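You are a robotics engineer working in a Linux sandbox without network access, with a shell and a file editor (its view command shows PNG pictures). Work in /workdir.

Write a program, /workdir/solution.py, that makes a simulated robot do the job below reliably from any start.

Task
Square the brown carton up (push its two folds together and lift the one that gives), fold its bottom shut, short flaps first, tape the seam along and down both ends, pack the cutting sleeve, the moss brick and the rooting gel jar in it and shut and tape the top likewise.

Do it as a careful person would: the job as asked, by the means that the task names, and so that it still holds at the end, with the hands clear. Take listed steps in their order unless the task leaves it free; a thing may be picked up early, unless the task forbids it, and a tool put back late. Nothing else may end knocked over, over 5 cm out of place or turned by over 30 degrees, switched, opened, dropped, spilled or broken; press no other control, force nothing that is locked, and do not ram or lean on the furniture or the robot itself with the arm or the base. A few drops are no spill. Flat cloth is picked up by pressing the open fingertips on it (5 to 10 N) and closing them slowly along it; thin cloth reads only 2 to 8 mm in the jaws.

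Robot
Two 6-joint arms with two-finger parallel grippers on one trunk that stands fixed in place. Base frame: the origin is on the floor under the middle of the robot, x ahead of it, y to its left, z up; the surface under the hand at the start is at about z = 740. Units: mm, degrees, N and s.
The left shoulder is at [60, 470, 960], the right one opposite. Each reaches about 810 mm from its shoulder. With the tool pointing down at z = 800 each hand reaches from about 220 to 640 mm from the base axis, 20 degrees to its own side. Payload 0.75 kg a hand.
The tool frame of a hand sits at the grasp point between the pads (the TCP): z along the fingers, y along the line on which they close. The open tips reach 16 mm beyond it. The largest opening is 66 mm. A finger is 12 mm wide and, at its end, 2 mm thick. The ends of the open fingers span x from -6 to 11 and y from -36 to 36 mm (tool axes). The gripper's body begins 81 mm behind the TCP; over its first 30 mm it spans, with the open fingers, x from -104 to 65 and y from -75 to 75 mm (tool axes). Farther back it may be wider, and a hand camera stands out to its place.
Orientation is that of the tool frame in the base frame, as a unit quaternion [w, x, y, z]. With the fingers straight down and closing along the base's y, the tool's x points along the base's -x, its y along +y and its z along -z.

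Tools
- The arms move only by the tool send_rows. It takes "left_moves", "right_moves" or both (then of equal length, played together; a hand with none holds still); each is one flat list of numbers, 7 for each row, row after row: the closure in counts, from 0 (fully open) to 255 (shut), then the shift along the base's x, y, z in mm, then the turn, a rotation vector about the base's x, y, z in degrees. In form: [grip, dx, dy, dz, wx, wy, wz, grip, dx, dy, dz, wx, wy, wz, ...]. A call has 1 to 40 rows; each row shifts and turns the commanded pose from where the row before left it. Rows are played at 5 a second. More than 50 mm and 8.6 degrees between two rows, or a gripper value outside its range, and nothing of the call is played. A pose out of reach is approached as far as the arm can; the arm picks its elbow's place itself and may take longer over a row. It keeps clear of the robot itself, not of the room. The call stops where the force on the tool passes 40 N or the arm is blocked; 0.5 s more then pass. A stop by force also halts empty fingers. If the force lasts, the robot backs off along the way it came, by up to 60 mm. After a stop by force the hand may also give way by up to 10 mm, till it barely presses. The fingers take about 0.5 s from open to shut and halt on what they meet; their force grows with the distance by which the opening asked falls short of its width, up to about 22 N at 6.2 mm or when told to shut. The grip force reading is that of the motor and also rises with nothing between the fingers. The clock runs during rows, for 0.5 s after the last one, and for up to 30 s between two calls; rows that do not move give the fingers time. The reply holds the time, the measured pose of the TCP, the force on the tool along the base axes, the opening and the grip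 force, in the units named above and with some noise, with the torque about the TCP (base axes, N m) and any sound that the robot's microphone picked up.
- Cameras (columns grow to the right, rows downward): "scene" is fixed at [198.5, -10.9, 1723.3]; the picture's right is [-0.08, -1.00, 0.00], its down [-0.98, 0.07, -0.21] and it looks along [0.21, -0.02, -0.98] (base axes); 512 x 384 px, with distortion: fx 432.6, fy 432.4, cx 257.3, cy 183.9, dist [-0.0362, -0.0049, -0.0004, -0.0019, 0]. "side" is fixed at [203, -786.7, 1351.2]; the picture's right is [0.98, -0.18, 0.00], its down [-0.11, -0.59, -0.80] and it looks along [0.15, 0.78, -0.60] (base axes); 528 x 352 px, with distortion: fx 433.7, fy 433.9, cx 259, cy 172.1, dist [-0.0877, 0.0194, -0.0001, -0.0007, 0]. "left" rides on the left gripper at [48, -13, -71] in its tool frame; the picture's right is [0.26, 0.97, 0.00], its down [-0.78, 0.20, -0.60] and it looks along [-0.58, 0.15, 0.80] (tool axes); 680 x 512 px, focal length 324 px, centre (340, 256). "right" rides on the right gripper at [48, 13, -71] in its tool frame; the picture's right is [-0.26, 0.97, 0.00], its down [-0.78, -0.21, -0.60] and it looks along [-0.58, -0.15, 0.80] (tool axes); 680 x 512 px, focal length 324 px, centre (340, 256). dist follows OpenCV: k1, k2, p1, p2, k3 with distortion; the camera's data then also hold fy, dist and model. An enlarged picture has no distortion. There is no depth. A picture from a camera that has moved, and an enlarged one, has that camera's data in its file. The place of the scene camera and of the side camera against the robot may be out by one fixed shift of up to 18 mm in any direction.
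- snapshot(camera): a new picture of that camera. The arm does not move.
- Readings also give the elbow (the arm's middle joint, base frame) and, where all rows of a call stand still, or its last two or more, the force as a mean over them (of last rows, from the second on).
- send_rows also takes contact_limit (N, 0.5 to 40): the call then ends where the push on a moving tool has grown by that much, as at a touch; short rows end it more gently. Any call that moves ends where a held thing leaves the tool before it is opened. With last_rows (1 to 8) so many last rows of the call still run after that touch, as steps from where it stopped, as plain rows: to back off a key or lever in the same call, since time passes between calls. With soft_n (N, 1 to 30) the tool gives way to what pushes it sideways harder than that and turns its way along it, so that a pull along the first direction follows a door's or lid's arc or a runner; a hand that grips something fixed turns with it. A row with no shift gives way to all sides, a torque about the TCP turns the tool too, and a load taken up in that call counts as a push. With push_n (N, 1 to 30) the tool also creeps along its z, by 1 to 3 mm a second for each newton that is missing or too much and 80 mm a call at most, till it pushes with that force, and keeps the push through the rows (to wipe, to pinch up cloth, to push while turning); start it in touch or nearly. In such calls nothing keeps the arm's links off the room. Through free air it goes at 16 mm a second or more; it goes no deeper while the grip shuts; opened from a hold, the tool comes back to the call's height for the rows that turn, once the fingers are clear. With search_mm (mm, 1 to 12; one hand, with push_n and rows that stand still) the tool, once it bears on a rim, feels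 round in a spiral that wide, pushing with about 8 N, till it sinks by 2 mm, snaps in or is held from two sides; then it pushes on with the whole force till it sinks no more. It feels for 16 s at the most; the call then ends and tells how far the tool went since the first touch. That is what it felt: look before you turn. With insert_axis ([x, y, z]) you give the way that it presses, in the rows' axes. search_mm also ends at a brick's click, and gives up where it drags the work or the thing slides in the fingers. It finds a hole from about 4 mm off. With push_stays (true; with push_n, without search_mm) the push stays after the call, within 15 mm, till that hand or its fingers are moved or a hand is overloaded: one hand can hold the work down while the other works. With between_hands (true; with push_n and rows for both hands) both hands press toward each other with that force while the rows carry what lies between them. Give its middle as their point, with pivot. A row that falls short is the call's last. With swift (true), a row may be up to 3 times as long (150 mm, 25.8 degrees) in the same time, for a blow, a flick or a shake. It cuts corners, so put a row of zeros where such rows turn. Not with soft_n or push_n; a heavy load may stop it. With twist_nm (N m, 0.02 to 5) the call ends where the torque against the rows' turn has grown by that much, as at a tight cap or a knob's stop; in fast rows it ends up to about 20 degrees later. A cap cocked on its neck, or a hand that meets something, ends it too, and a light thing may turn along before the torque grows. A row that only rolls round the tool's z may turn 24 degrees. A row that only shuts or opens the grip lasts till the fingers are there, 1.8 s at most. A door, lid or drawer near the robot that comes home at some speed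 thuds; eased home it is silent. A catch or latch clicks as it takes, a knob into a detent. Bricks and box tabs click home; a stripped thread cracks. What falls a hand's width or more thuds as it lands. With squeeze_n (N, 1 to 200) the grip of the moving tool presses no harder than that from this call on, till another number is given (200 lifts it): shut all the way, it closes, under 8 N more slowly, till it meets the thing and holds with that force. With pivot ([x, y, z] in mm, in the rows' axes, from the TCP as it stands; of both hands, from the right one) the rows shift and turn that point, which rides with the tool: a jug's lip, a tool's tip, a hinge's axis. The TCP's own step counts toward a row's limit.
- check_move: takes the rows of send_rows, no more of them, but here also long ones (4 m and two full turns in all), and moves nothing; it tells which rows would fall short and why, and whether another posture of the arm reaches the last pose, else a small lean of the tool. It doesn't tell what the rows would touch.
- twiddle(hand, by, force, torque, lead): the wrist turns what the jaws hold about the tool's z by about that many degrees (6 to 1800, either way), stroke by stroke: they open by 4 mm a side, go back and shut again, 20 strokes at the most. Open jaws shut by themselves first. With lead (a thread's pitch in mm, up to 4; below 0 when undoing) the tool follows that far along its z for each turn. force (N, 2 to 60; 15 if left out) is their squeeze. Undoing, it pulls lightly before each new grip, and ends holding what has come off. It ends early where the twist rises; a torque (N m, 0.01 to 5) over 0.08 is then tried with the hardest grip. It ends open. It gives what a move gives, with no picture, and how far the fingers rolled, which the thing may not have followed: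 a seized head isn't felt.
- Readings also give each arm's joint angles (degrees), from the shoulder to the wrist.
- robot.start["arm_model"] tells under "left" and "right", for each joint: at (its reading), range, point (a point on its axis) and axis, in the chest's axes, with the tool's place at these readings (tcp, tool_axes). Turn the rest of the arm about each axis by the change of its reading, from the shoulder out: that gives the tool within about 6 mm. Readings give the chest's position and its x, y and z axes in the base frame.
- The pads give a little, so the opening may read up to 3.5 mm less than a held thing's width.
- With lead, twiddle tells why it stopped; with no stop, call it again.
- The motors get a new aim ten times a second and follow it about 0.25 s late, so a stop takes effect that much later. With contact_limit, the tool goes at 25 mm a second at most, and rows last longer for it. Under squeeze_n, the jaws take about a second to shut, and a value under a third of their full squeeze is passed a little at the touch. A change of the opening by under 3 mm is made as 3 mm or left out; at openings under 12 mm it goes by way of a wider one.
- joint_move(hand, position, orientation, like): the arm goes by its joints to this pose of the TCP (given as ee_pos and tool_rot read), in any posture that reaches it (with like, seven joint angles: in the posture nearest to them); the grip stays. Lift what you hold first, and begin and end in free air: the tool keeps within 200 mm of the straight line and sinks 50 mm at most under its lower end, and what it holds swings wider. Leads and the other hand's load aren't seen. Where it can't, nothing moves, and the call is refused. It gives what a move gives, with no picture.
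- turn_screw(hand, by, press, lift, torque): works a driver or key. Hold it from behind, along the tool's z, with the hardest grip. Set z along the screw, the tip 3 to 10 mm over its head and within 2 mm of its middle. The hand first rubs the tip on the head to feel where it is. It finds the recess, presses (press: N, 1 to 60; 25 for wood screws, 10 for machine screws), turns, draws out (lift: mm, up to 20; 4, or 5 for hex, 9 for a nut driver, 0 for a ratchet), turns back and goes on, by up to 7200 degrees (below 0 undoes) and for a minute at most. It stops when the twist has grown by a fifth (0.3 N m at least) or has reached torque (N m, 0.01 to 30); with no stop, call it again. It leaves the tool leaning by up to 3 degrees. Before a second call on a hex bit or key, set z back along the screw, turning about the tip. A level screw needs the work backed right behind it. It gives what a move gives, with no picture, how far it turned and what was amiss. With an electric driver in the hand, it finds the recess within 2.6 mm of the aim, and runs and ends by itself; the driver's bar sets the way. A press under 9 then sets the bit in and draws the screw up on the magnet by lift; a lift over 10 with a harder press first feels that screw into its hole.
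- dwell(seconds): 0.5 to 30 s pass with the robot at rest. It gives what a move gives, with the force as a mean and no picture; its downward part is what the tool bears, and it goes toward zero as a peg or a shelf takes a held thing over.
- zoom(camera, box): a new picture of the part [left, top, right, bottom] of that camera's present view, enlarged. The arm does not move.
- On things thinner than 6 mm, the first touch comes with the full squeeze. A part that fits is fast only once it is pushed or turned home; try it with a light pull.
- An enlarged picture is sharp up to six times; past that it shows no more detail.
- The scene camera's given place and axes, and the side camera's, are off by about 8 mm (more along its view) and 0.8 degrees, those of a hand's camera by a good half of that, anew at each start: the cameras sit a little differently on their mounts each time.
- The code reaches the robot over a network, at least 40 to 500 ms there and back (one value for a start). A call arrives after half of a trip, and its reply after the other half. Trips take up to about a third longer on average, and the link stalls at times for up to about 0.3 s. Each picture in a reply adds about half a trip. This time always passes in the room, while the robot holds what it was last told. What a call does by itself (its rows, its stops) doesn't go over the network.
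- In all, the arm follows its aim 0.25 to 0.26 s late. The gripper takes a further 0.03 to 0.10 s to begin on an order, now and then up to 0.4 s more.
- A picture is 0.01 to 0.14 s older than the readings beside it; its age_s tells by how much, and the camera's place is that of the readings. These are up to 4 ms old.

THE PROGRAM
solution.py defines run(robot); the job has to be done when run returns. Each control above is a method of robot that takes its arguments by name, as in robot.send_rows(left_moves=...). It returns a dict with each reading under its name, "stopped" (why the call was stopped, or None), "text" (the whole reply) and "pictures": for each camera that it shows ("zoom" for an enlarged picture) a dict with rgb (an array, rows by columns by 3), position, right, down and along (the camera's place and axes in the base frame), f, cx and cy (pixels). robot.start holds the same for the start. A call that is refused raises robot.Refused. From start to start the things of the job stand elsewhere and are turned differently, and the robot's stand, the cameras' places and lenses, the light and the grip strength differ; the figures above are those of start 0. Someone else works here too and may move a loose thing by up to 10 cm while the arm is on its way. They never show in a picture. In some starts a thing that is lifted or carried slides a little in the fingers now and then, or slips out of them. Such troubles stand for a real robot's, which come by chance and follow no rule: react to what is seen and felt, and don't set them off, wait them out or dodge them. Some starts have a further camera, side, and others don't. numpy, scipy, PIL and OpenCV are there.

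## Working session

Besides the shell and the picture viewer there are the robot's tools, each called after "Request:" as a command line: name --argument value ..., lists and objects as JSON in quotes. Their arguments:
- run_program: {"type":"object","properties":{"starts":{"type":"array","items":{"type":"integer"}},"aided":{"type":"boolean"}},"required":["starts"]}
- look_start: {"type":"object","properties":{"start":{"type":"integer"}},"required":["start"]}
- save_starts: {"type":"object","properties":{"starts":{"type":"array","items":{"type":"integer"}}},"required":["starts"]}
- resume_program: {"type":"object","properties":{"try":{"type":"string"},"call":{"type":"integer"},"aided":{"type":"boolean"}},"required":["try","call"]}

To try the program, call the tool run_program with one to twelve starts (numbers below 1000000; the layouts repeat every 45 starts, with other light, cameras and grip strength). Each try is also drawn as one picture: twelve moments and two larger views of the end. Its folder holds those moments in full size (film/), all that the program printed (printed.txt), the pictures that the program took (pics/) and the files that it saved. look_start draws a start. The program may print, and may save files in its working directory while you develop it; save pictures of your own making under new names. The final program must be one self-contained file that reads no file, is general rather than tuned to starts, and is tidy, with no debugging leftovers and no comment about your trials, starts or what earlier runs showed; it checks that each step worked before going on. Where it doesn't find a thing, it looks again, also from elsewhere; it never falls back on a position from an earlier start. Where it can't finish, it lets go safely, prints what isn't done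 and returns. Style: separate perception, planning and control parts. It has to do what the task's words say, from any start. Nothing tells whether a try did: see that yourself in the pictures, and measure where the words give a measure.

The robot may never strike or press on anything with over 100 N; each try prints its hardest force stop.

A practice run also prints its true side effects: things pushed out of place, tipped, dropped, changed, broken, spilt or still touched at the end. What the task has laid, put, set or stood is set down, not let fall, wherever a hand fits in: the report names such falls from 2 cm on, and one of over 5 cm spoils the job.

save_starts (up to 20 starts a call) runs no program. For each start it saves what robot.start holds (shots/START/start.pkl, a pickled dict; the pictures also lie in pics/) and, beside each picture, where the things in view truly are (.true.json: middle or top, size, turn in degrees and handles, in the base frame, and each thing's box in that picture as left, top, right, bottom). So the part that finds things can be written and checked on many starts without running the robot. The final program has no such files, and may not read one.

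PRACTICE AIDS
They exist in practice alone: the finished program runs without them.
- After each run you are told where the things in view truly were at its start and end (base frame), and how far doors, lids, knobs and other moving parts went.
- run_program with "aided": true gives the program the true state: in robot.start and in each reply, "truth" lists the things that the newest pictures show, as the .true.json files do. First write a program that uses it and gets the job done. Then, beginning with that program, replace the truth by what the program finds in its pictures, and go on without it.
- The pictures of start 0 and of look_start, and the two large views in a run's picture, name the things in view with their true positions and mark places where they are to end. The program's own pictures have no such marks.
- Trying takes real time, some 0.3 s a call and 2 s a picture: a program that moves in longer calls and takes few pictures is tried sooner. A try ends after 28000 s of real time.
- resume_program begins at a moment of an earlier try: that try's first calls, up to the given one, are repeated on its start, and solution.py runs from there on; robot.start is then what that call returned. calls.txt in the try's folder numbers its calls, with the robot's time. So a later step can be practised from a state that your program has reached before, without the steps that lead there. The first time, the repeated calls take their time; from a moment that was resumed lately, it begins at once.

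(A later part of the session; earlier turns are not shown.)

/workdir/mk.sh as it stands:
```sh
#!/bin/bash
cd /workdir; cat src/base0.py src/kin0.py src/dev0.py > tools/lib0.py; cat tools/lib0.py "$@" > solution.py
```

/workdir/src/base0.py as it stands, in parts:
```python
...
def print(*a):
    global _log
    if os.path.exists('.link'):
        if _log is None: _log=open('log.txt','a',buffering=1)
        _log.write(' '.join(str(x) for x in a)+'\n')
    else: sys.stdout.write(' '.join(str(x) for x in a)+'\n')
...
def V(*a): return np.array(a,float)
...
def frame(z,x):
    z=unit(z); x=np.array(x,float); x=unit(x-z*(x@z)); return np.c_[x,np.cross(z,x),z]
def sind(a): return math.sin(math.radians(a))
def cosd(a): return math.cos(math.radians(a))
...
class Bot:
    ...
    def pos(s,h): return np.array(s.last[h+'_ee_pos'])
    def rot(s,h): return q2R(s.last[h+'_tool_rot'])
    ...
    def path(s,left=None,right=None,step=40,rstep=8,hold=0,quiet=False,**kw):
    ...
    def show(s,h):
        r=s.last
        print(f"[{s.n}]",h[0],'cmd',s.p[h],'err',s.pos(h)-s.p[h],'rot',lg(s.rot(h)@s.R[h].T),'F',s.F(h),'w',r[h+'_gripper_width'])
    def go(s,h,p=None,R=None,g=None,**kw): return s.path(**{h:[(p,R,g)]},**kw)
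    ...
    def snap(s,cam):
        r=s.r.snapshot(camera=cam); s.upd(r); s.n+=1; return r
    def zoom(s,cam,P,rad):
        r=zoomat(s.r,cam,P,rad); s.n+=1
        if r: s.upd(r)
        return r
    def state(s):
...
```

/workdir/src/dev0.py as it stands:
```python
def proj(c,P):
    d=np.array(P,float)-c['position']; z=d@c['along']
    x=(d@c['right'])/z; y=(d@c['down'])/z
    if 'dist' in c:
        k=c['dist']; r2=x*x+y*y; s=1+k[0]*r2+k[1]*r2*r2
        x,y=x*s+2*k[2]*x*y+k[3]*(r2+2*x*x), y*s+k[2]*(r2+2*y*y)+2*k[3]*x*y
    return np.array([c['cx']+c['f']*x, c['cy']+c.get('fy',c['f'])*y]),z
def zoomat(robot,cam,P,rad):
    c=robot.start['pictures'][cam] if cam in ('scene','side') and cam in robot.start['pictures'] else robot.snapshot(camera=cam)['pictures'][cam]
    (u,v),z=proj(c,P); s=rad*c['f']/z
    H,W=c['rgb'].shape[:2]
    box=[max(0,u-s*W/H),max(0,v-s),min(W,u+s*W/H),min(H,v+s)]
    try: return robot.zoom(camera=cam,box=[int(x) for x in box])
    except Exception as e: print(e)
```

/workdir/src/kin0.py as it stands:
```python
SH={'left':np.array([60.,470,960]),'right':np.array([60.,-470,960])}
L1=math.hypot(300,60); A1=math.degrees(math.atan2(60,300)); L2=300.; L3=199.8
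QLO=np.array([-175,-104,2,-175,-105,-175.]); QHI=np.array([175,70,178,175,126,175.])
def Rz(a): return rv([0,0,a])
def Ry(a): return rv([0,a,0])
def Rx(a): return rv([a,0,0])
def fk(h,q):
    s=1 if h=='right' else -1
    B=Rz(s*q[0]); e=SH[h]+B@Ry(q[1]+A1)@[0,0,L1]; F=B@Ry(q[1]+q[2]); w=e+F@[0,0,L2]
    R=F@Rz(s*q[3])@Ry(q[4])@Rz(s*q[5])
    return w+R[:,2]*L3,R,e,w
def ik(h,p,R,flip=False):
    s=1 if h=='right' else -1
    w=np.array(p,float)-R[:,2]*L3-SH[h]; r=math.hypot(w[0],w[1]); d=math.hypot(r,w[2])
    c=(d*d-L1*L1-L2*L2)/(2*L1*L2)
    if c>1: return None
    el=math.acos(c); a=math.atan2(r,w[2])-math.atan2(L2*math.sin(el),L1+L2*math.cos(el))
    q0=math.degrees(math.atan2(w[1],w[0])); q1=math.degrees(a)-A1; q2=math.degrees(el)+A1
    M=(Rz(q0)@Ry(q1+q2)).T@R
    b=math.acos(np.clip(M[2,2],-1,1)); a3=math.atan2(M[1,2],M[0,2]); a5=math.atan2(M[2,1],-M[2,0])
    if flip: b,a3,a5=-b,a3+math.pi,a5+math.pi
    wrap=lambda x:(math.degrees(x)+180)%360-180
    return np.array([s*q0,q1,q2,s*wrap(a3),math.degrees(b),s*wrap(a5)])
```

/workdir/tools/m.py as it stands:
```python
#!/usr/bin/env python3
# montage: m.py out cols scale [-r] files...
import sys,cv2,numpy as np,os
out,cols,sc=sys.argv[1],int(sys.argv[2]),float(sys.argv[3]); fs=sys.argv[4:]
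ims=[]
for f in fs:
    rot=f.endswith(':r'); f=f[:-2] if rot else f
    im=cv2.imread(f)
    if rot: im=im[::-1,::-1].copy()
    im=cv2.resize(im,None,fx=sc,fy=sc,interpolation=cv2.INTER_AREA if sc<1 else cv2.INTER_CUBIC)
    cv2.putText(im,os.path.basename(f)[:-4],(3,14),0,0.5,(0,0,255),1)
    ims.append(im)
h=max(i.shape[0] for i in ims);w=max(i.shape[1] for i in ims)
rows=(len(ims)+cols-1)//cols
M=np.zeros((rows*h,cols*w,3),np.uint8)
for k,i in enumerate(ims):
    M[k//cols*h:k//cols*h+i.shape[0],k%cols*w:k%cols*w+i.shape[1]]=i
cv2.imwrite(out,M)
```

Request:
run_program --starts '[43]' --aided true

```text
start 43: the program ran to its end; ended at 25 s after 24 calls; force stops 0; side effects: swap carton right is still touched; swap carton left is still touched; picture: runs/010_start43/film.png
truly, at the start (base frame, mm): brown carton middle [430.0, -145.0, 742.0], turned -90.0 degrees; cutting sleeve middle [560.0, 120.0, 759.0], turned -90.0 degrees; brown carton inside top [385.0, -145.0, 818.0], turned -90.0 degrees; moss brick middle [460.0, 120.0, 756.0], turned -90.0 degrees; rooting gel jar middle [360.0, 120.0, 760.0], turned -90.0 degrees; brown carton front bottom flap middle [341.0, -145.0, 742.0], turned to 0.0 degrees (shut 90.0, open 0.0); brown carton left bottom flap middle [345.0, -110.0, 748.0], turned to 0.0 degrees (shut 90.0, open 0.0); brown carton back bottom flap middle [341.0, -295.0, 751.0], turned to 0.0 degrees (shut 90.0, open 0.0); brown carton left wall middle [430.0, -110.0, 748.0], turned to 2.0 degrees (shut 90.0, open 0.0); brown carton back wall middle [430.0, -295.0, 751.0], turned to 178.0 degrees (shut 90.0, open 0.0); brown carton front top flap middle [519.0, -145.0, 742.0], turned to 0.0 degrees (shut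 90.0, open 0.0); brown carton left top flap middle [515.0, -110.0, 748.0], turned to 0.0 degrees (shut 90.0, open 0.0); brown carton back top flap middle [519.0, -295.0, 751.0], turned to 0.0 degrees (shut 90.0, open 0.0); red tape gun middle [470.0, -560.0, 769.0], turned 0.0 degrees
truly, at the end (base frame, mm): brown carton middle [433.0, -127.0, 762.0], turned -91.0 degrees; cutting sleeve middle [560.0, 120.0, 759.0], turned -90.0 degrees; brown carton inside top [389.0, -112.0, 837.0], turned -91.0 degrees; moss brick middle [460.0, 120.0, 756.0], turned -90.0 degrees; rooting gel jar middle [360.0, 120.0, 760.0], turned -90.0 degrees; brown carton right wall middle [430.0, -308.0, 799.0], turned to 2.0 degrees (shut 90.0, open 0.0); brown carton left wall middle [434.0, -91.0, 762.0], turned to 2.0 degrees (shut 90.0, open 0.0); brown carton back wall middle [431.0, -272.0, 799.0], turned to 178.0 degrees (shut 90.0, open 0.0); brown carton right top flap middle [515.0, -309.0, 799.0], turned to -0.0 degrees (shut 90.0, open 0.0); brown carton right bottom flap middle [345.0, -306.0, 799.0], turned to -0.0 degrees (shut 90.0, open 0.0); brown carton left bottom flap middle [349.0, -89.0, 762.0], turned to 0.0 degrees (shut 90.0, open 0.0); brown carton left top flap middle [519.0, -92.0, 762.0], turned to 0.0 degrees (shut 90.0, open 0.0); brown carton back top flap middle [520.0, -274.0, 799.0], turned to 0.0 degrees (shut 90.0, open 0.0); brown carton back bottom flap middle [342.0, -271.0, 799.0], turned to 0.0 degrees (shut 90.0, open 0.0); brown carton front bottom flap middle [345.0, -125.0, 762.0], turned to 0.0 degrees (shut 90.0, open 0.0); brown carton front top flap middle [522.0, -128.0, 762.0], turned to 0.0 degrees (shut 90.0, open 0.0)
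truly, parts that move: brown carton front bottom flap turns from 90 (shut) to 0 (open) degrees: 0 at the start, 0 to 0 on the way, 0 at the end; brown carton left bottom flap turns from 90 (shut) to 0 (open) degrees: 0 at the start, 0 to 0 on the way, 0 at the end; brown carton back bottom flap turns from 90 (shut) to 0 (open) degrees: 0 at the start, 0 to 0 on the way, 0 at the end; brown carton left wall turns from 90 (shut) to 0 (open) degrees: 2 at the start, 2 to 2 on the way, 2 at the end; brown carton back wall turns from 90 (shut) to 0 (open) degrees: 178 at the start, 178 to 178 on the way, 178 at the end; brown carton front top flap turns from 90 (shut) to 0 (open) degrees: 0 at the start, 0 to 0 on the way, 0 at the end; brown carton left top flap turns from 90 (shut) to 0 (open) degrees: 0 at the start, 0 to 0 on the way, 0 at the end; brown carton back top flap turns from 90 (shut) to 0 (open) degrees: 0 at the start, 0 to 0 on the way, 0 at the end
```

```bash
cd /workdir; R=$(ls -d runs/* | tail -1); cat $R/log.txt; tools/m.py view/a.png 3 0.8 $(ls $R/pics/*.png | grep -v 000_)
```

```text
    baw=178 carton[430, -145, 742] y-90 t0 lw=2 gun[470, -560, 769] y0 t0
[1] l cmd [430. -18. 900.] err [-1.2  2.5  0.1] rot [ 0.3  1.7 -0.2] F [-10.   10.6  -1.5] w 66.0
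[1] r cmd [ 430.  -394.9  928.4] err [-0.4  1.1  6.6] rot [ 0.1 -0.9 -0.3] F [-1.9  1.1  1.5] w 66.0
[2] l cmd [430. -18. 775.] err [-0.9  1.3  6.6] rot [-0.2  1.5 -0.5] F [ 1.8 -2.   2.5] w 66.0
[2] r cmd [ 430.  -394.9  788.4] err [1.5 1.1 9.4] rot [ 0.7 -0.7 -0. ] F [2.2 0.7 3.3] w 66.0
[3] l cmd [430. -18. 735.] err [-1.3  2.1 23.1] rot [ 0.   1.5 -0.7] F [-2.6  1.9  0.8] w 66.0
STOPPED stopped in row 8 (left hand): the force on the tool changed by as much as was asked; the commanded pose now lies on the row's line, as far along as the tool got
[3] l cmd [430.  -18.  758.2] err [-1.3  2.1 -0.1] rot [ 0.   1.5 -0.7] F [-2.6  1.9  0.8] w 66.0
[4] r cmd [ 430.  -394.9  748.4] err [ 2.9  1.7 21.1] rot [ 1.2 -1.1 -0.4] F [ 1.2 -1.   2.7] w 65.3
STOPPED stopped in row 10 (right hand): the force on the tool changed by as much as was asked; the commanded pose now lies on the row's line, as far along as the tool got
[4] r cmd [ 430.  -394.9  769.4] err [2.9 1.7 0.1] rot [ 1.2 -1.1 -0.4] F [ 1.2 -1.   2.7] w 65.3
tip [ 433.3 -415.7  740.6]
[6] r cmd [ 430.  -388.9  769.4] err [ 3.1 -3.9 -0.1] rot [ 0.7 -0.9 -0.6] F [ 6.1 -4.2  2.2] w 66.0
    baw=178 carton[430, -145, 742] y-90 t0 lw=2 gun[470, -560, 769] y0 t0
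[7] r cmd [ 430.  -382.9  769.4] err [1.4 0.1 0.2] rot [ 0.7 -0.6 -0.1] F [ 2.4 -0.3 -0.4] w 66.0
    baw=178 carton[430, -145, 742] y-90 t0 lw=2 gun[470, -560, 769] y0 t0
[8] r cmd [ 430.  -376.9  769.4] err [ 1.6 -0.7  0.2] rot [ 0.7 -0.6 -0.1] F [ 3.4 -0.2  0.8] w 66.0
    baw=178 carton[430, -140, 742] y-90 t0 lw=2 gun[470, -560, 769] y0 t0
[9] r cmd [ 430.  -370.9  769.4] err [ 1.  -3.2  0.2] rot [ 0.5 -0.4 -0.4] F [ 0.8 -3.6  1.9] w 66.0
    baw=178 carton[431, -137, 742] y-90 t0 lw=2 gun[470, -560, 769] y0 t0
[10] r cmd [ 430.  -364.9  769.4] err [ 0.8 -4.2 -0.1] rot [ 0.5 -0.5 -0.6] F [-0.4 -4.4  0.8] w 66.0
    baw=178 carton[432, -132, 742] y-91 t0 lw=2 gun[470, -560, 769] y0 t0
[14] r cmd [ 430.  -363.9  779.4] err [ -2.   -4.1 -10.1] rot [ 0.3  0.5 -0.6] F [ 1.9 -3.6 -6.1] w 66.0
    baw=178 carton[431, -131, 742] y-91 t0 lw=2 gun[470, -560, 769] y0 t0
[15] r cmd [ 430.  -362.2  789.4] err [ -1.7  -5.5 -10.7] rot [ 0.2  0.5 -0.6] F [ 4.5 -4.6 -6.5] w 66.0
    baw=178 carton[431, -131, 745] y-91 t1 lw=2 gun[470, -560, 769] y0 t0
[16] r cmd [ 430.  -359.8  799.4] err [ -2.3  -6.9 -12.2] rot [ 0.1  0.7 -0.7] F [-0.2 -5.8 -5.9] w 66.0
    baw=178 carton[431, -131, 747] y-91 t3 lw=2 gun[470, -560, 769] y0 t0
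[17] r cmd [ 430.  -356.7  809.4] err [ -2.6  -8.9 -12.4] rot [-0.   0.7 -0.7] F [ 1.5 -8.6 -5.9] w 66.0
    baw=178 carton[431, -131, 750] y-91 t4 lw=2 gun[470, -560, 769] y0 t0
[18] r cmd [ 430.  -352.9  819.4] err [ -2.5 -11.1 -13. ] rot [-0.3  0.8 -0.8] F [-1.5 -9.6 -5.9] w 66.0
    baw=178 carton[431, -130, 753] y-91 t6 lw=2 gun[470, -560, 769] y0 t0
[19] r cmd [ 430.  -348.4  829.4] err [ -0.6 -12.9 -12.6] rot [-0.5  0.6 -0.9] F [ -0.7 -10.   -5.7] w 66.0
    baw=178 carton[432, -129, 756] y-91 t7 lw=2 gun[470, -560, 769] y0 t0
[20] r cmd [ 430.  -343.2  839.4] err [  0.5 -16.1 -13.2] rot [-0.8  0.4 -1. ] F [ -0.6 -13.   -4.5] w 66.0
    baw=178 carton[433, -128, 759] y-91 t9 lw=2 gun[470, -560, 769] y0 t0
[21] r cmd [ 430.  -337.3  849.4] err [  1.4 -19.3 -12.9] rot [-1.   0.2 -1.1] F [ -0.5 -17.   -3.9] w 66.0
    baw=178 carton[433, -127, 762] y-91 t11 lw=2 gun[470, -560, 769] y0 t0
```

View /workdir/view/a.png

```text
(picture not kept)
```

```bash
cd /workdir; cat runs/010_start43/calls.txt | tail -5; cat > exp/e2.py <<'E'
def run(robot):
    b=Bot(robot); b.state(); b.show('left'); b.show('right')
    b.snap('scene')
    for i in range(10):
        b.go('right',b.p['right']+[0,5,0],step=4); b.show('left'); b.state()
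    b.zoom('scene',[430,-220,760],200)
E
./mk.sh exp/e2.py; cat > tools/last.sh <<'E'
#!/bin/bash
# last.sh [cols] [scale] : log and montage of the newest run
cd /workdir; R=$(ls -d runs/* | sort -V | tail -1); echo $R; cat $R/log.txt 2>/dev/null; grep -A12 Traceback $R/printed.txt
F=$(ls $R/pics/*.png | grep -v /000_); [ -n "$F" ] && tools/m.py view/a.png ${1:-3} ${2:-0.7} $F
E
chmod +x tools/last.sh
```

```text
20 23.0 s send_rows
21 24.2 s send_rows
22 24.3 s zoom
23 24.4 s snapshot
24 24.6 s snapshot
```

Request:
resume_program --try "010_start43" --call 25 --aided true

```text
refused: call: 1 to 24 in that try
```

```bash
cd /workdir; tools/last.sh
```

```text
runs/010_start43
    baw=178 carton[430, -145, 742] y-90 t0 lw=2 gun[470, -560, 769] y0 t0
[1] l cmd [430. -18. 900.] err [-1.2  2.5  0.1] rot [ 0.3  1.7 -0.2] F [-10.   10.6  -1.5] w 66.0
[1] r cmd [ 430.  -394.9  928.4] err [-0.4  1.1  6.6] rot [ 0.1 -0.9 -0.3] F [-1.9  1.1  1.5] w 66.0
[2] l cmd [430. -18. 775.] err [-0.9  1.3  6.6] rot [-0.2  1.5 -0.5] F [ 1.8 -2.   2.5] w 66.0
[2] r cmd [ 430.  -394.9  788.4] err [1.5 1.1 9.4] rot [ 0.7 -0.7 -0. ] F [2.2 0.7 3.3] w 66.0
[3] l cmd [430. -18. 735.] err [-1.3  2.1 23.1] rot [ 0.   1.5 -0.7] F [-2.6  1.9  0.8] w 66.0
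STOPPED stopped in row 8 (left hand): the force on the tool changed by as much as was asked; the commanded pose now lies on the row's line, as far along as the tool got
[3] l cmd [430.  -18.  758.2] err [-1.3  2.1 -0.1] rot [ 0.   1.5 -0.7] F [-2.6  1.9  0.8] w 66.0
[4] r cmd [ 430.  -394.9  748.4] err [ 2.9  1.7 21.1] rot [ 1.2 -1.1 -0.4] F [ 1.2 -1.   2.7] w 65.3
STOPPED stopped in row 10 (right hand): the force on the tool changed by as much as was asked; the commanded pose now lies on the row's line, as far along as the tool got
[4] r cmd [ 430.  -394.9  769.4] err [2.9 1.7 0.1] rot [ 1.2 -1.1 -0.4] F [ 1.2 -1.   2.7] w 65.3
tip [ 433.3 -415.7  740.6]
[6] r cmd [ 430.  -388.9  769.4] err [ 3.1 -3.9 -0.1] rot [ 0.7 -0.9 -0.6] F [ 6.1 -4.2  2.2] w 66.0
    baw=178 carton[430, -145, 742] y-90 t0 lw=2 gun[470, -560, 769] y0 t0
[7] r cmd [ 430.  -382.9  769.4] err [1.4 0.1 0.2] rot [ 0.7 -0.6 -0.1] F [ 2.4 -0.3 -0.4] w 66.0
    baw=178 carton[430, -145, 742] y-90 t0 lw=2 gun[470, -560, 769] y0 t0
[8] r cmd [ 430.  -376.9  769.4] err [ 1.6 -0.7  0.2] rot [ 0.7 -0.6 -0.1] F [ 3.4 -0.2  0.8] w 66.0
    baw=178 carton[430, -140, 742] y-90 t0 lw=2 gun[470, -560, 769] y0 t0
[9] r cmd [ 430.  -370.9  769.4] err [ 1.  -3.2  0.2] rot [ 0.5 -0.4 -0.4] F [ 0.8 -3.6  1.9] w 66.0
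    baw=178 carton[431, -137, 742] y-90 t0 lw=2 gun[470, -560, 769] y0 t0
[10] r cmd [ 430.  -364.9  769.4] err [ 0.8 -4.2 -0.1] rot [ 0.5 -0.5 -0.6] F [-0.4 -4.4  0.8] w 66.0
    baw=178 carton[432, -132, 742] y-91 t0 lw=2 gun[470, -560, 769] y0 t0
[14] r cmd [ 430.  -363.9  779.4] err [ -2.   -4.1 -10.1] rot [ 0.3  0.5 -0.6] F [ 1.9 -3.6 -6.1] w 66.0
    baw=178 carton[431, -131, 742] y-91 t0 lw=2 gun[470, -560, 769] y0 t0
[15] r cmd [ 430.  -362.2  789.4] err [ -1.7  -5.5 -10.7] rot [ 0.2  0.5 -0.6] F [ 4.5 -4.6 -6.5] w 66.0
    baw=178 carton[431, -131, 745] y-91 t1 lw=2 gun[470, -560, 769] y0 t0
[16] r cmd [ 430.  -359.8  799.4] err [ -2.3  -6.9 -12.2] rot [ 0.1  0.7 -0.7] F [-0.2 -5.8 -5.9] w 66.0
    baw=178 carton[431, -131, 747] y-91 t3 lw=2 gun[470, -560, 769] y0 t0
[17] r cmd [ 430.  -356.7  809.4] err [ -2.6  -8.9 -12.4] rot [-0.   0.7 -0.7] F [ 1.5 -8.6 -5.9] w 66.0
    baw=178 carton[431, -131, 750] y-91 t4 lw=2 gun[470, -560, 769] y0 t0
[18] r cmd [ 430.  -352.9  819.4] err [ -2.5 -11.1 -13. ] rot [-0.3  0.8 -0.8] F [-1.5 -9.6 -5.9] w 66.0
    baw=178 carton[431, -130, 753] y-91 t6 lw=2 gun[470, -560, 769] y0 t0
[19] r cmd [ 430.  -348.4  829.4] err [ -0.6 -12.9 -12.6] rot [-0.5  0.6 -0.9] F [ -0.7 -10.   -5.7] w 66.0
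    baw=178 carton[432, -129, 756] y-91 t7 lw=2 gun[470, -560, 769] y0 t0
[20] r cmd [ 430.  -343.2  839.4] err [  0.5 -16.1 -13.2] rot [-0.8  0.4 -1. ] F [ -0.6 -13.   -4.5] w 66.0
    baw=178 carton[433, -128, 759] y-91 t9 lw=2 gun[470, -560, 769] y0 t0
[21] r cmd [ 430.  -337.3  849.4] err [  1.4 -19.3 -12.9] rot [-1.   0.2 -1.1] F [ -0.5 -17.   -3.9] w 66.0
    baw=178 carton[433, -127, 762] y-91 t11 lw=2 gun[470, -560, 769] y0 t0
```

Request:
resume_program --try "010_start43" --call 24 --aided true

```text
start 43: the program ran to its end; ended at 35 s after 13 calls; force stops 0; side effects: swap carton back is still touched; swap carton left is still touched; swap carton right is still touched; picture: runs/011_start43/film.png
truly, at the start (base frame, mm): brown carton middle [430.0, -145.0, 742.0], turned -90.0 degrees; cutting sleeve middle [560.0, 120.0, 759.0], turned -90.0 degrees; brown carton inside top [385.0, -145.0, 818.0], turned -90.0 degrees; moss brick middle [460.0, 120.0, 756.0], turned -90.0 degrees; rooting gel jar middle [360.0, 120.0, 760.0], turned -90.0 degrees; brown carton front bottom flap middle [341.0, -145.0, 742.0], turned to 0.0 degrees (shut 90.0, open 0.0); brown carton left bottom flap middle [345.0, -110.0, 748.0], turned to 0.0 degrees (shut 90.0, open 0.0); brown carton back bottom flap middle [341.0, -295.0, 751.0], turned to 0.0 degrees (shut 90.0, open 0.0); brown carton left wall middle [430.0, -110.0, 748.0], turned to 2.0 degrees (shut 90.0, open 0.0); brown carton back wall middle [430.0, -295.0, 751.0], turned to 178.0 degrees (shut 90.0, open 0.0); brown carton front top flap middle [519.0, -145.0, 742.0], turned to 0.0 degrees (shut 90.0, open 0.0); brown carton left top flap middle [515.0, -110.0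, 748.0], turned to 0.0 degrees (shut 90.0, open 0.0); brown carton back top flap middle [519.0, -295.0, 751.0], turned to 0.0 degrees (shut 90.0, open 0.0); red tape gun middle [470.0, -560.0, 769.0], turned 0.0 degrees
truly, at the end (base frame, mm): brown carton middle [440.0, -118.0, 779.0], turned -91.0 degrees; cutting sleeve middle [560.0, 120.0, 759.0], turned -90.0 degrees; brown carton inside top [396.0, -91.0, 852.0], turned -91.0 degrees; moss brick middle [460.0, 120.0, 756.0], turned -90.0 degrees; rooting gel jar middle [360.0, 120.0, 760.0], turned -90.0 degrees; brown carton back wall middle [439.0, -255.0, 840.0], turned to 178.0 degrees (shut 90.0, open 0.0); brown carton left wall middle [441.0, -83.0, 773.0], turned to 2.0 degrees (shut 90.0, open 0.0); brown carton back bottom flap middle [350.0, -254.0, 840.0], turned to 0.0 degrees (shut 90.0, open 0.0); brown carton back top flap middle [528.0, -256.0, 840.0], turned to 0.0 degrees (shut 90.0, open 0.0); brown carton left bottom flap middle [356.0, -82.0, 773.0], turned to 0.0 degrees (shut 90.0, open 0.0); brown carton left top flap middle [526.0, -84.0, 773.0], turned to 0.0 degrees (shut 90.0, open 0.0); brown carton front bottom flap middle [351.0, -117.0, 779.0], turned to -0.0 degrees (shut 90.0, open 0.0); brown carton front top flap middle [529.0, -119.0, 779.0], turned to 0.0 degrees (shut 90.0, open 0.0); red tape gun middle [470.0, -560.0, 769.0], turned 0.0 degrees; carton leaflet middle [760.0, 50.0, 873.0], turned -90.0 degrees; yellow t-shirt middle [858.0, -326.0, 772.0], its own corners (two of the hem, then the upper outer ends) [[779.0, -330.0, 741.0], [851.0, -322.0, 741.0], [907.0, -424.0, 741.0], [803.0, -249.0, 741.0]], the middle of its top edge [942.0, -348.0, 745.0],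 20% lying open
truly, parts that move: brown carton front bottom flap turns from 90 (shut) to 0 (open) degrees: 0 at the start, 0 to 0 on the way, -0 at the end; brown carton left bottom flap turns from 90 (shut) to 0 (open) degrees: 0 at the start, 0 to 0 on the way, 0 at the end; brown carton back bottom flap turns from 90 (shut) to 0 (open) degrees: 0 at the start, 0 to 0 on the way, 0 at the end; brown carton left wall turns from 90 (shut) to 0 (open) degrees: 2 at the start, 2 to 2 on the way, 2 at the end; brown carton back wall turns from 90 (shut) to 0 (open) degrees: 178 at the start, 178 to 178 on the way, 178 at the end; brown carton front top flap turns from 90 (shut) to 0 (open) degrees: 0 at the start, 0 to 0 on the way, 0 at the end; brown carton left top flap turns from 90 (shut) to 0 (open) degrees: 0 at the start, 0 to 0 on the way, 0 at the end; brown carton back top flap turns from 90 (shut) to 0 (open) degrees: 0 at the start, 0 to 0 on the way, 0 at the end
```

```bash
cd /workdir; tools/last.sh
```

```text
runs/011_start43
    baw=178 carton[433, -127, 762] y-91 t11 lw=2 rw=2
[0] l cmd [433.2 -10.  758.4] err [0. 0. 0.] rot [0. 0. 0.] F [1.6 5.6 6.9] w 66.0
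[0] r cmd [ 431.7 -356.3  837. ] err [0. 0. 0.] rot [0. 0. 0.] F [ -1.  -16.6  -2.2] w 66.0
[2] r cmd [ 431.7 -351.3  837. ] err [ 0.1 -3.7  0.5] rot [-0.2  0.   0. ] F [ -0.1 -19.6  -1.6] w 66.0
[2] l cmd [433.2 -10.  758.4] err [0.7 0.8 0. ] rot [-0.  -0.  -0.2] F [1.3 6.8 7.6] w 66.0
    baw=178 carton[434, -126, 762] y-91 t11 lw=2 rw=2
[3] r cmd [ 431.7 -346.3  837. ] err [ 1.8 -6.9  1.4] rot [-0.4 -0.3 -0.1] F [ -1.  -22.5  -1. ] w 66.0
[3] l cmd [433.2 -10.  758.4] err [2.2 2.1 0. ] rot [-0.  -0.  -0.2] F [0.5 7.5 8.8] w 66.0
    baw=178 carton[436, -124, 762] y-91 t11 lw=2 rw=2
[4] r cmd [ 431.7 -341.3  837. ] err [  2.9 -10.5   2. ] rot [-0.7 -0.6 -0.1] F [ -0.6 -25.5   0.9] w 66.0
[4] l cmd [433.2 -10.  758.4] err [3.1 3.4 0. ] rot [ 0.1 -0.1 -0.1] F [ 1.6  9.9 10.8] w 66.0
    baw=178 carton[437, -123, 763] y-91 t11 lw=2 rw=2
[5] r cmd [ 431.7 -336.3  837. ] err [  4.9 -14.2   2.6] rot [-0.7 -0.7 -0.6] F [ -0.9 -27.4   0.6] w 66.0
[5] l cmd [433.2 -10.  758.4] err [ 3.9  4.2 -0.3] rot [ 0.2 -0.1  0. ] F [ 1.4 12.1 10. ] w 66.0
    baw=178 carton[437, -122, 763] y-91 t11 lw=2 rw=2
[6] r cmd [ 431.7 -331.3  837. ] err [  6.5 -18.5   3.4] rot [-0.8 -0.8 -1.1] F [ -2.8 -28.5   2.4] w 66.0
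[6] l cmd [433.2 -10.  758.4] err [ 4.3  4.7 -0.3] rot [0.2 0.  0.2] F [ 1.6 12.6  9.8] w 66.0
    baw=178 carton[438, -121, 763] y-91 t11 lw=2 rw=2
[7] r cmd [ 431.7 -326.3  837. ] err [  7.8 -22.7   4. ] rot [-0.8 -0.9 -1.7] F [ -1.4 -30.4   1.5] w 66.0
[7] l cmd [433.2 -10.  758.4] err [ 4.6  5.3 -0.1] rot [ 0.3 -0.   0.3] F [ 0.4 11.6  9.5] w 66.0
    baw=178 carton[439, -121, 763] y-91 t11 lw=2 rw=2
[8] r cmd [ 431.7 -321.3  837. ] err [ 10.2 -26.7   5.4] rot [-0.7 -1.2 -2.2] F [ -2.1 -33.2   1.6] w 66.0
[8] l cmd [433.2 -10.  758.4] err [ 5.1  5.8 -0.1] rot [0.3 0.1 0.6] F [ 0.2 13.   8.7] w 66.0
    baw=178 carton[440, -120, 764] y-90 t12 lw=2 rw=2
[9] r cmd [ 431.7 -316.3  837. ] err [0.7 6.6 8.6] rot [ 0.7 -0.7  0.7] F [ -5.6 -12.    2.4] w 66.0
[9] l cmd [433.2 -10.  758.4] err [3.8 3.  0.5] rot [ 0.  -0.   0.7] F [1.9 7.5 3.3] w 66.0
    baw=178 carton[439, -119, 778] y-91 t20 lw=2 rw=2
[10] r cmd [ 431.7 -311.3  837. ] err [2.  3.2 9.9] rot [ 0.7 -1.   0.7] F [ -6.3 -15.7   4.4] w 66.0
[10] l cmd [433.2 -10.  758.4] err [4.1 3.3 0.4] rot [-0.1 -0.1  0.8] F [0.2 7.7 5.1] w 66.0
    baw=178 carton[439, -119, 779] y-91 t20 lw=2 rw=2
[11] r cmd [ 431.7 -306.3  837. ] err [ 3.3 -0.3 10.6] rot [ 0.5 -1.3  0.8] F [ -5.8 -20.3   6.7] w 66.0
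[11] l cmd [433.2 -10.  758.4] err [4.8 3.9 0.4] rot [ 0.  -0.1  0.9] F [-0.8 11.2  5.3] w 66.0
    baw=178 carton[440, -118, 779] y-91 t20 lw=2 rw=2
```

```bash
cd /workdir; cat >> src/dev0.py <<'E'
def camrot(h):
    sg=1 if h=='left' else -1
    return Rot.from_matrix(np.c_[[0.26*sg,0.97,0],[-0.78,0.2*sg,-0.6],[-0.58,0.15*sg,0.8]]).as_matrix(), V(48,-13*sg,-71)
E
cat > exp/e2.py <<'E'
def run(robot):
    b=Bot(robot)
    robot.zoom(camera='left',box=[110,100,260,212])
    b.go('left',b.p['left']+[0,10,25])
    b.go('left',b.p['left']+[0,0,80])
    R=frame([sind(15),0,-cosd(15)],[-1,0,0])
    b.go('left',[380,-30,900],R)
    b.go('left',[380,-30,775],R)
    b.zoom('left',[380,-35,745],18)
    b.zoom('left',[480,-35,745],25)
    b.go('right',b.p['right']+[0,-10,100])
    b.go('right',[380,-410,860],R)
    b.go('right',[380,-410,780],R)
    b.zoom('right',[380,-400,747],18)
    b.go('right',[380,-410,860],R)
    b.go('right',[310,-220,860],R)
    b.go('right',[310,-220,780],R)
    b.zoom('right',[305,-200,747],50)
E
./mk.sh exp/e2.py
```

```text
(no output)
```

Request:
resume_program --try "010_start43" --call 8

```text
start 43: the program ran to its end; ended at 27 s after 19 calls; force stops 0; side effects: none; picture: runs/012_start43/film.png
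truly, at the start (base frame, mm): brown carton middle [430.0, -145.0, 742.0], turned -90.0 degrees; cutting sleeve middle [560.0, 120.0, 759.0], turned -90.0 degrees; brown carton inside top [385.0, -145.0, 818.0], turned -90.0 degrees; moss brick middle [460.0, 120.0, 756.0], turned -90.0 degrees; rooting gel jar middle [360.0, 120.0, 760.0], turned -90.0 degrees; brown carton front bottom flap middle [341.0, -145.0, 742.0], turned to 0.0 degrees (shut 90.0, open 0.0); brown carton left bottom flap middle [345.0, -110.0, 748.0], turned to 0.0 degrees (shut 90.0, open 0.0); brown carton back bottom flap middle [341.0, -295.0, 751.0], turned to 0.0 degrees (shut 90.0, open 0.0); brown carton left wall middle [430.0, -110.0, 748.0], turned to 2.0 degrees (shut 90.0, open 0.0); brown carton back wall middle [430.0, -295.0, 751.0], turned to 178.0 degrees (shut 90.0, open 0.0); brown carton front top flap middle [519.0, -145.0, 742.0], turned to 0.0 degrees (shut 90.0, open 0.0); brown carton left top flap middle [515.0, -110.0, 748.0], turned to 0.0 degrees (shut 90.0, open 0.0); brown carton back top flap middle [519.0, -295.0, 751.0], turned to 0.0 degrees (shut 90.0, open 0.0); red tape gun middle [470.0, -560.0, 769.0], turned 0.0 degrees
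truly, at the end (base frame, mm): brown carton middle [430.0, -138.0, 742.0], turned -91.0 degrees; cutting sleeve middle [560.0, 120.0, 759.0], turned -90.0 degrees; brown carton inside top [385.0, -137.0, 819.0], turned -91.0 degrees; moss brick middle [460.0, 120.0, 756.0], turned -90.0 degrees; rooting gel jar middle [360.0, 120.0, 760.0], turned -90.0 degrees; brown carton back bottom flap middle [339.0, -286.0, 751.0], turned to 0.0 degrees (shut 90.0, open 0.0); brown carton left bottom flap middle [345.0, -102.0, 748.0], turned to 0.0 degrees (shut 90.0, open 0.0); brown carton left wall middle [430.0, -102.0, 748.0], turned to 2.0 degrees (shut 90.0, open 0.0); brown carton front bottom flap middle [341.0, -137.0, 742.0], turned to -0.0 degrees (shut 90.0, open 0.0); brown carton right bottom flap middle [343.0, -322.0, 744.0], turned to -0.0 degrees (shut 90.0, open 0.0); brown carton back wall middle [428.0, -287.0, 751.0], turned to 178.0 degrees (shut 90.0, open 0.0); brown carton left top flap middle [515.0, -103.0, 748.0], turned to 0.0 degrees (shut 90.0, open 0.0); brown carton front top flap middle [518.0, -139.0, 742.0], turned to -0.0 degrees (shut 90.0, open 0.0); brown carton back top flap middle [517.0, -288.0, 751.0], turned to 0.0 degrees (shut 90.0, open 0.0); red tape gun middle [470.0, -560.0, 769.0], turned 0.0 degrees; carton leaflet middle [760.0, 50.0, 873.0], turned -90.0 degrees
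truly, parts that move: brown carton front bottom flap turns from 90 (shut) to 0 (open) degrees: 0 at the start, 0 to 0 on the way, -0 at the end; brown carton left bottom flap turns from 90 (shut) to 0 (open) degrees: 0 at the start, 0 to 0 on the way, 0 at the end; brown carton back bottom flap turns from 90 (shut) to 0 (open) degrees: 0 at the start, 0 to 0 on the way, 0 at the end; brown carton left wall turns from 90 (shut) to 0 (open) degrees: 2 at the start, 2 to 2 on the way, 2 at the end; brown carton back wall turns from 90 (shut) to 0 (open) degrees: 178 at the start, 178 to 178 on the way, 178 at the end; brown carton front top flap turns from 90 (shut) to 0 (open) degrees: 0 at the start, 0 to 0 on the way, -0 at the end; brown carton left top flap turns from 90 (shut) to 0 (open) degrees: 0 at the start, 0 to 0 on the way, 0 at the end; brown carton back top flap turns from 90 (shut) to 0 (open) degrees: 0 at the start, 0 to 0 on the way, 0 at the end
```

```bash
cd /workdir; tools/last.sh 3 0.7 | tail -3;  R=$(ls -d runs/* | sort -V | tail -1); tools/m.py view/a.png 3 0.8 $R/pics/*zoom.png
```

```text
[11] r cmd [ 380. -410.  860.] err [-3.9  1.  -8.9] rot [-0.6  1.3  0.4] F [-0.9 -0.2 -5.8] w 66.0
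[12] r cmd [ 310. -220.  860.] err [ 1.1 -2.1  2.9] rot [-0.4 -0.4  0.2] F [-3.4 -6.1  0.4] w 66.0
[13] r cmd [ 310. -220.  780.] err [3.8 3.5 7.7] rot [-0.1 -0.7 -0. ] F [2.6 1.1 3. ] w 66.0
```

View /workdir/view/a.png

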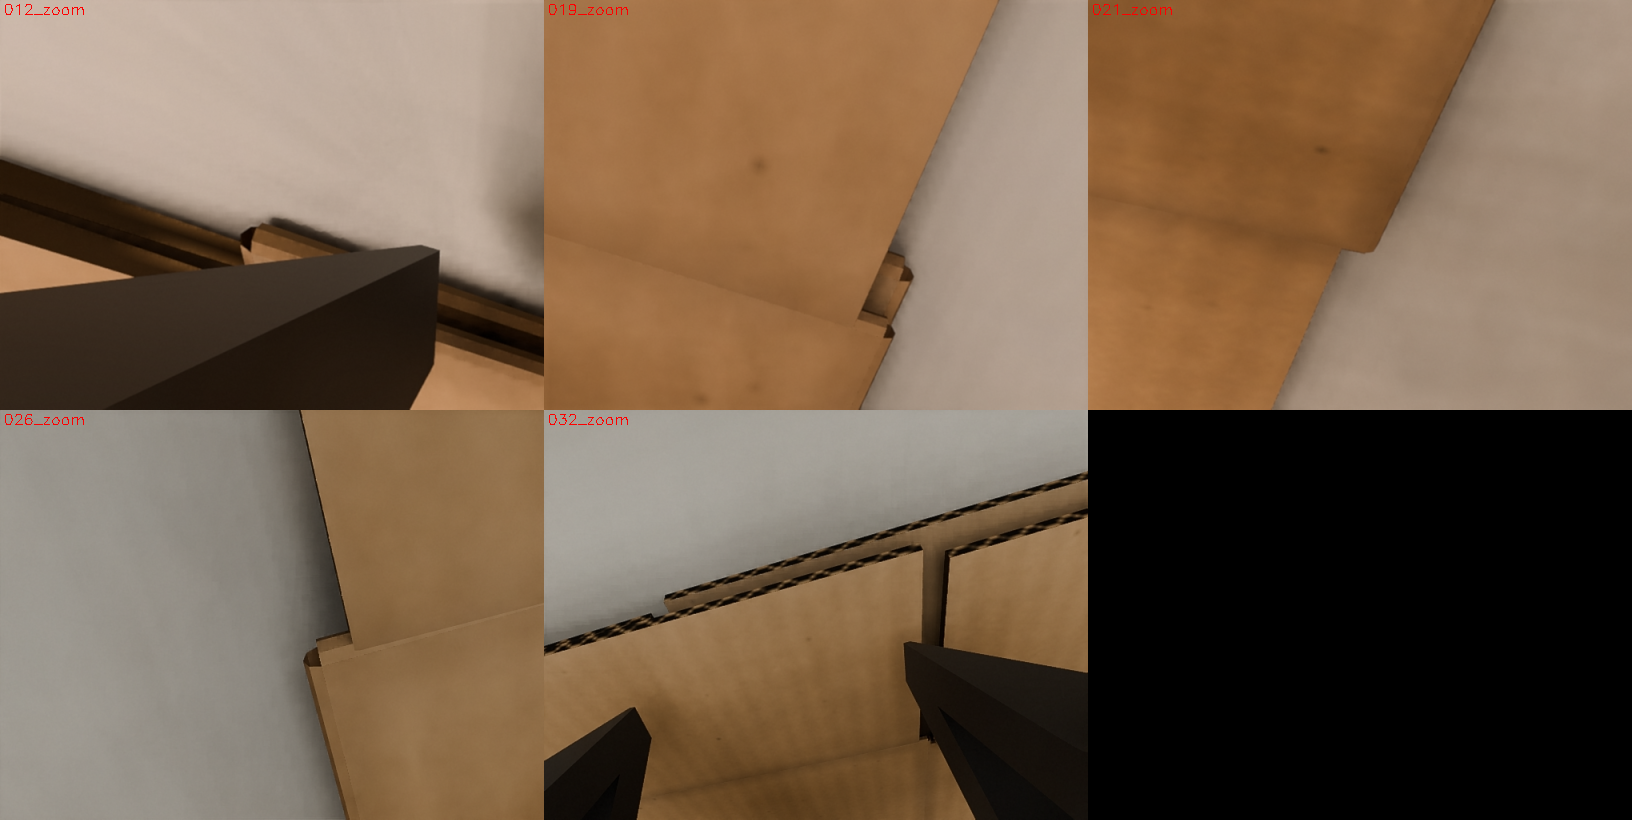

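```bash
cd /workdir; cat > exp/e3.py <<'E'
def run(robot):
    b=Bot(robot); b.state()
    RL=frame([0,-sind(25),-cosd(25)],[-1,0,0]); RR=frame([0,sind(25),-cosd(25)],[-1,0,0])
    R={'left':RL,'right':RR}; T={'left':V(0,33,16),'right':V(0,-33,16)}
    def pr(h,tip): return V(*tip)-R[h]@T[h]
    def tip(h): return b.pos(h)+b.rot(h)@T[h]
    def to(h,t,n=4):
        for i in range(n):
            e=V(*t)-tip(h)
            if np.linalg.norm(e)<0.5: break
            b.go(h,b.p[h]+e,quiet=True)
    b.path(left=[(pr('left',[430,-25,900]),RL,0)],right=[(pr('right',[430,-415,900]),RR,0)])
    b.path(left=[(pr('left',[430,-25,755]),RL,0)],right=[(pr('right',[430,-415,755]),RR,0)])
    z0={}
    for h in H:
        b.go(h,b.p[h]+[0,0,-35],step=4,contact_limit=5,quiet=True); z0[h]=tip(h)[2]; print(h,tip(h))
    b.snap('scene')
    for zl,zr in ((3,8.5),(2,11),(2,6)):
        c=b.truth['brown carton']['centre']
        to('left',[c[0],c[1]+114,z0['left']+zl]); to('right',[c[0],c[1]-264,z0['right']+zr])
        print('tips',tip('left'),tip('right'))
        for i in range(6):
            e={h:V(c[0]-tip(h)[0],0,z0[h]+z-tip(h)[2])*0.7 for h,z in (('left',zl),('right',zr))}
            b.path(left=[(b.p['left']+[0,-3,0]+e['left'],)],right=[(b.p['right']+[0,7,0]+e['right'],)],step=4,quiet=True)
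            print('tips',tip('left'),tip('right'),b.F('left'),b.F('right')); b.state()
            if b.truth['left wall']['now']>4: break
        b.zoom('scene',[430,-220,760],200)
        if b.truth['left wall']['now']>4: break
        b.path(left=[(b.p['left']+[0,18,0],)],right=[(b.p['right']+[0,-42,0],)],step=10,quiet=True)
E
./mk.sh exp/e3.py
```

```text
(no output)
```

Request:
run_program --starts '[43]' --aided true

```text
start 43: the program ran to its end; ended at 51 s after 53 calls; force stops 1, the hardest at 40 N; side effects: swap carton left is still touched; picture: runs/013_start43/film.png
truly, at the start (base frame, mm): brown carton middle [430.0, -145.0, 742.0], turned -90.0 degrees; cutting sleeve middle [560.0, 120.0, 759.0], turned -90.0 degrees; brown carton inside top [385.0, -145.0, 818.0], turned -90.0 degrees; moss brick middle [460.0, 120.0, 756.0], turned -90.0 degrees; rooting gel jar middle [360.0, 120.0, 760.0], turned -90.0 degrees; brown carton front bottom flap middle [341.0, -145.0, 742.0], turned to 0.0 degrees (shut 90.0, open 0.0); brown carton left bottom flap middle [345.0, -110.0, 748.0], turned to 0.0 degrees (shut 90.0, open 0.0); brown carton back bottom flap middle [341.0, -295.0, 751.0], turned to 0.0 degrees (shut 90.0, open 0.0); brown carton left wall middle [430.0, -110.0, 748.0], turned to 2.0 degrees (shut 90.0, open 0.0); brown carton back wall middle [430.0, -295.0, 751.0], turned to 178.0 degrees (shut 90.0, open 0.0); brown carton front top flap middle [519.0, -145.0, 742.0], turned to 0.0 degrees (shut 90.0, open 0.0); brown carton left top flap middle [515.0, -110.0, 748.0], turned to 0.0 degrees (shut 90.0, open 0.0); brown carton back top flap middle [519.0, -295.0, 751.0], turned to 0.0 degrees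 (shut 90.0, open 0.0); red tape gun middle [470.0, -560.0, 769.0], turned 0.0 degrees
truly, at the end (base frame, mm): brown carton middle [418.0, -111.0, 742.0], turned -90.0 degrees; cutting sleeve middle [560.0, 120.0, 759.0], turned -90.0 degrees; brown carton inside top [374.0, -111.0, 818.0], turned -90.0 degrees; moss brick middle [460.0, 120.0, 756.0], turned -90.0 degrees; rooting gel jar middle [360.0, 120.0, 760.0], turned -90.0 degrees; brown carton left wall middle [418.0, -76.0, 748.0], turned to 2.0 degrees (shut 90.0, open 0.0); brown carton left bottom flap middle [333.0, -76.0, 748.0], turned to 0.0 degrees (shut 90.0, open 0.0); brown carton left top flap middle [503.0, -76.0, 748.0], turned to 0.0 degrees (shut 90.0, open 0.0); brown carton right wall middle [418.0, -297.0, 744.0], turned to 2.0 degrees (shut 90.0, open 0.0); brown carton front bottom flap middle [330.0, -111.0, 742.0], turned to 0.0 degrees (shut 90.0, open 0.0); brown carton front top flap middle [507.0, -111.0, 742.0], turned to 0.0 degrees (shut 90.0, open 0.0); brown carton right bottom flap middle [333.0, -296.0, 744.0], turned to -0.0 degrees (shut 90.0, open 0.0); brown carton right top flap middle [503.0, -296.0, 744.0], turned to -0.0 degrees (shut 90.0, open 0.0); brown carton back wall middle [418.0, -261.0, 751.0], turned to 178.0 degrees (shut 90.0, open 0.0); brown carton back bottom flap middle [330.0, -261.0, 751.0], turned to 0.0 degrees (shut 90.0, open 0.0); brown carton back top flap middle [507.0, -261.0, 751.0], turned to 0.0 degrees (shut 90.0, open 0.0)
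truly, parts that move: brown carton front bottom flap turns from 90 (shut) to 0 (open) degrees: 0 at the start, 0 to 0 on the way, 0 at the end; brown carton left bottom flap turns from 90 (shut) to 0 (open) degrees: 0 at the start, 0 to 0 on the way, 0 at the end; brown carton back bottom flap turns from 90 (shut) to 0 (open) degrees: 0 at the start, 0 to 0 on the way, 0 at the end; brown carton left wall turns from 90 (shut) to 0 (open) degrees: 2 at the start, 2 to 2.1 on the way, 2 at the end; brown carton back wall turns from 90 (shut) to 0 (open) degrees: 178 at the start, 178 to 178 on the way, 178 at the end; brown carton front top flap turns from 90 (shut) to 0 (open) degrees: 0 at the start, 0 to 0 on the way, 0 at the end; brown carton left top flap turns from 90 (shut) to 0 (open) degrees: 0 at the start, 0 to 0 on the way, 0 at the end; brown carton back top flap turns from 90 (shut) to 0 (open) degrees: 0 at the start, 0 to 0 on the way, 0 at the end
```

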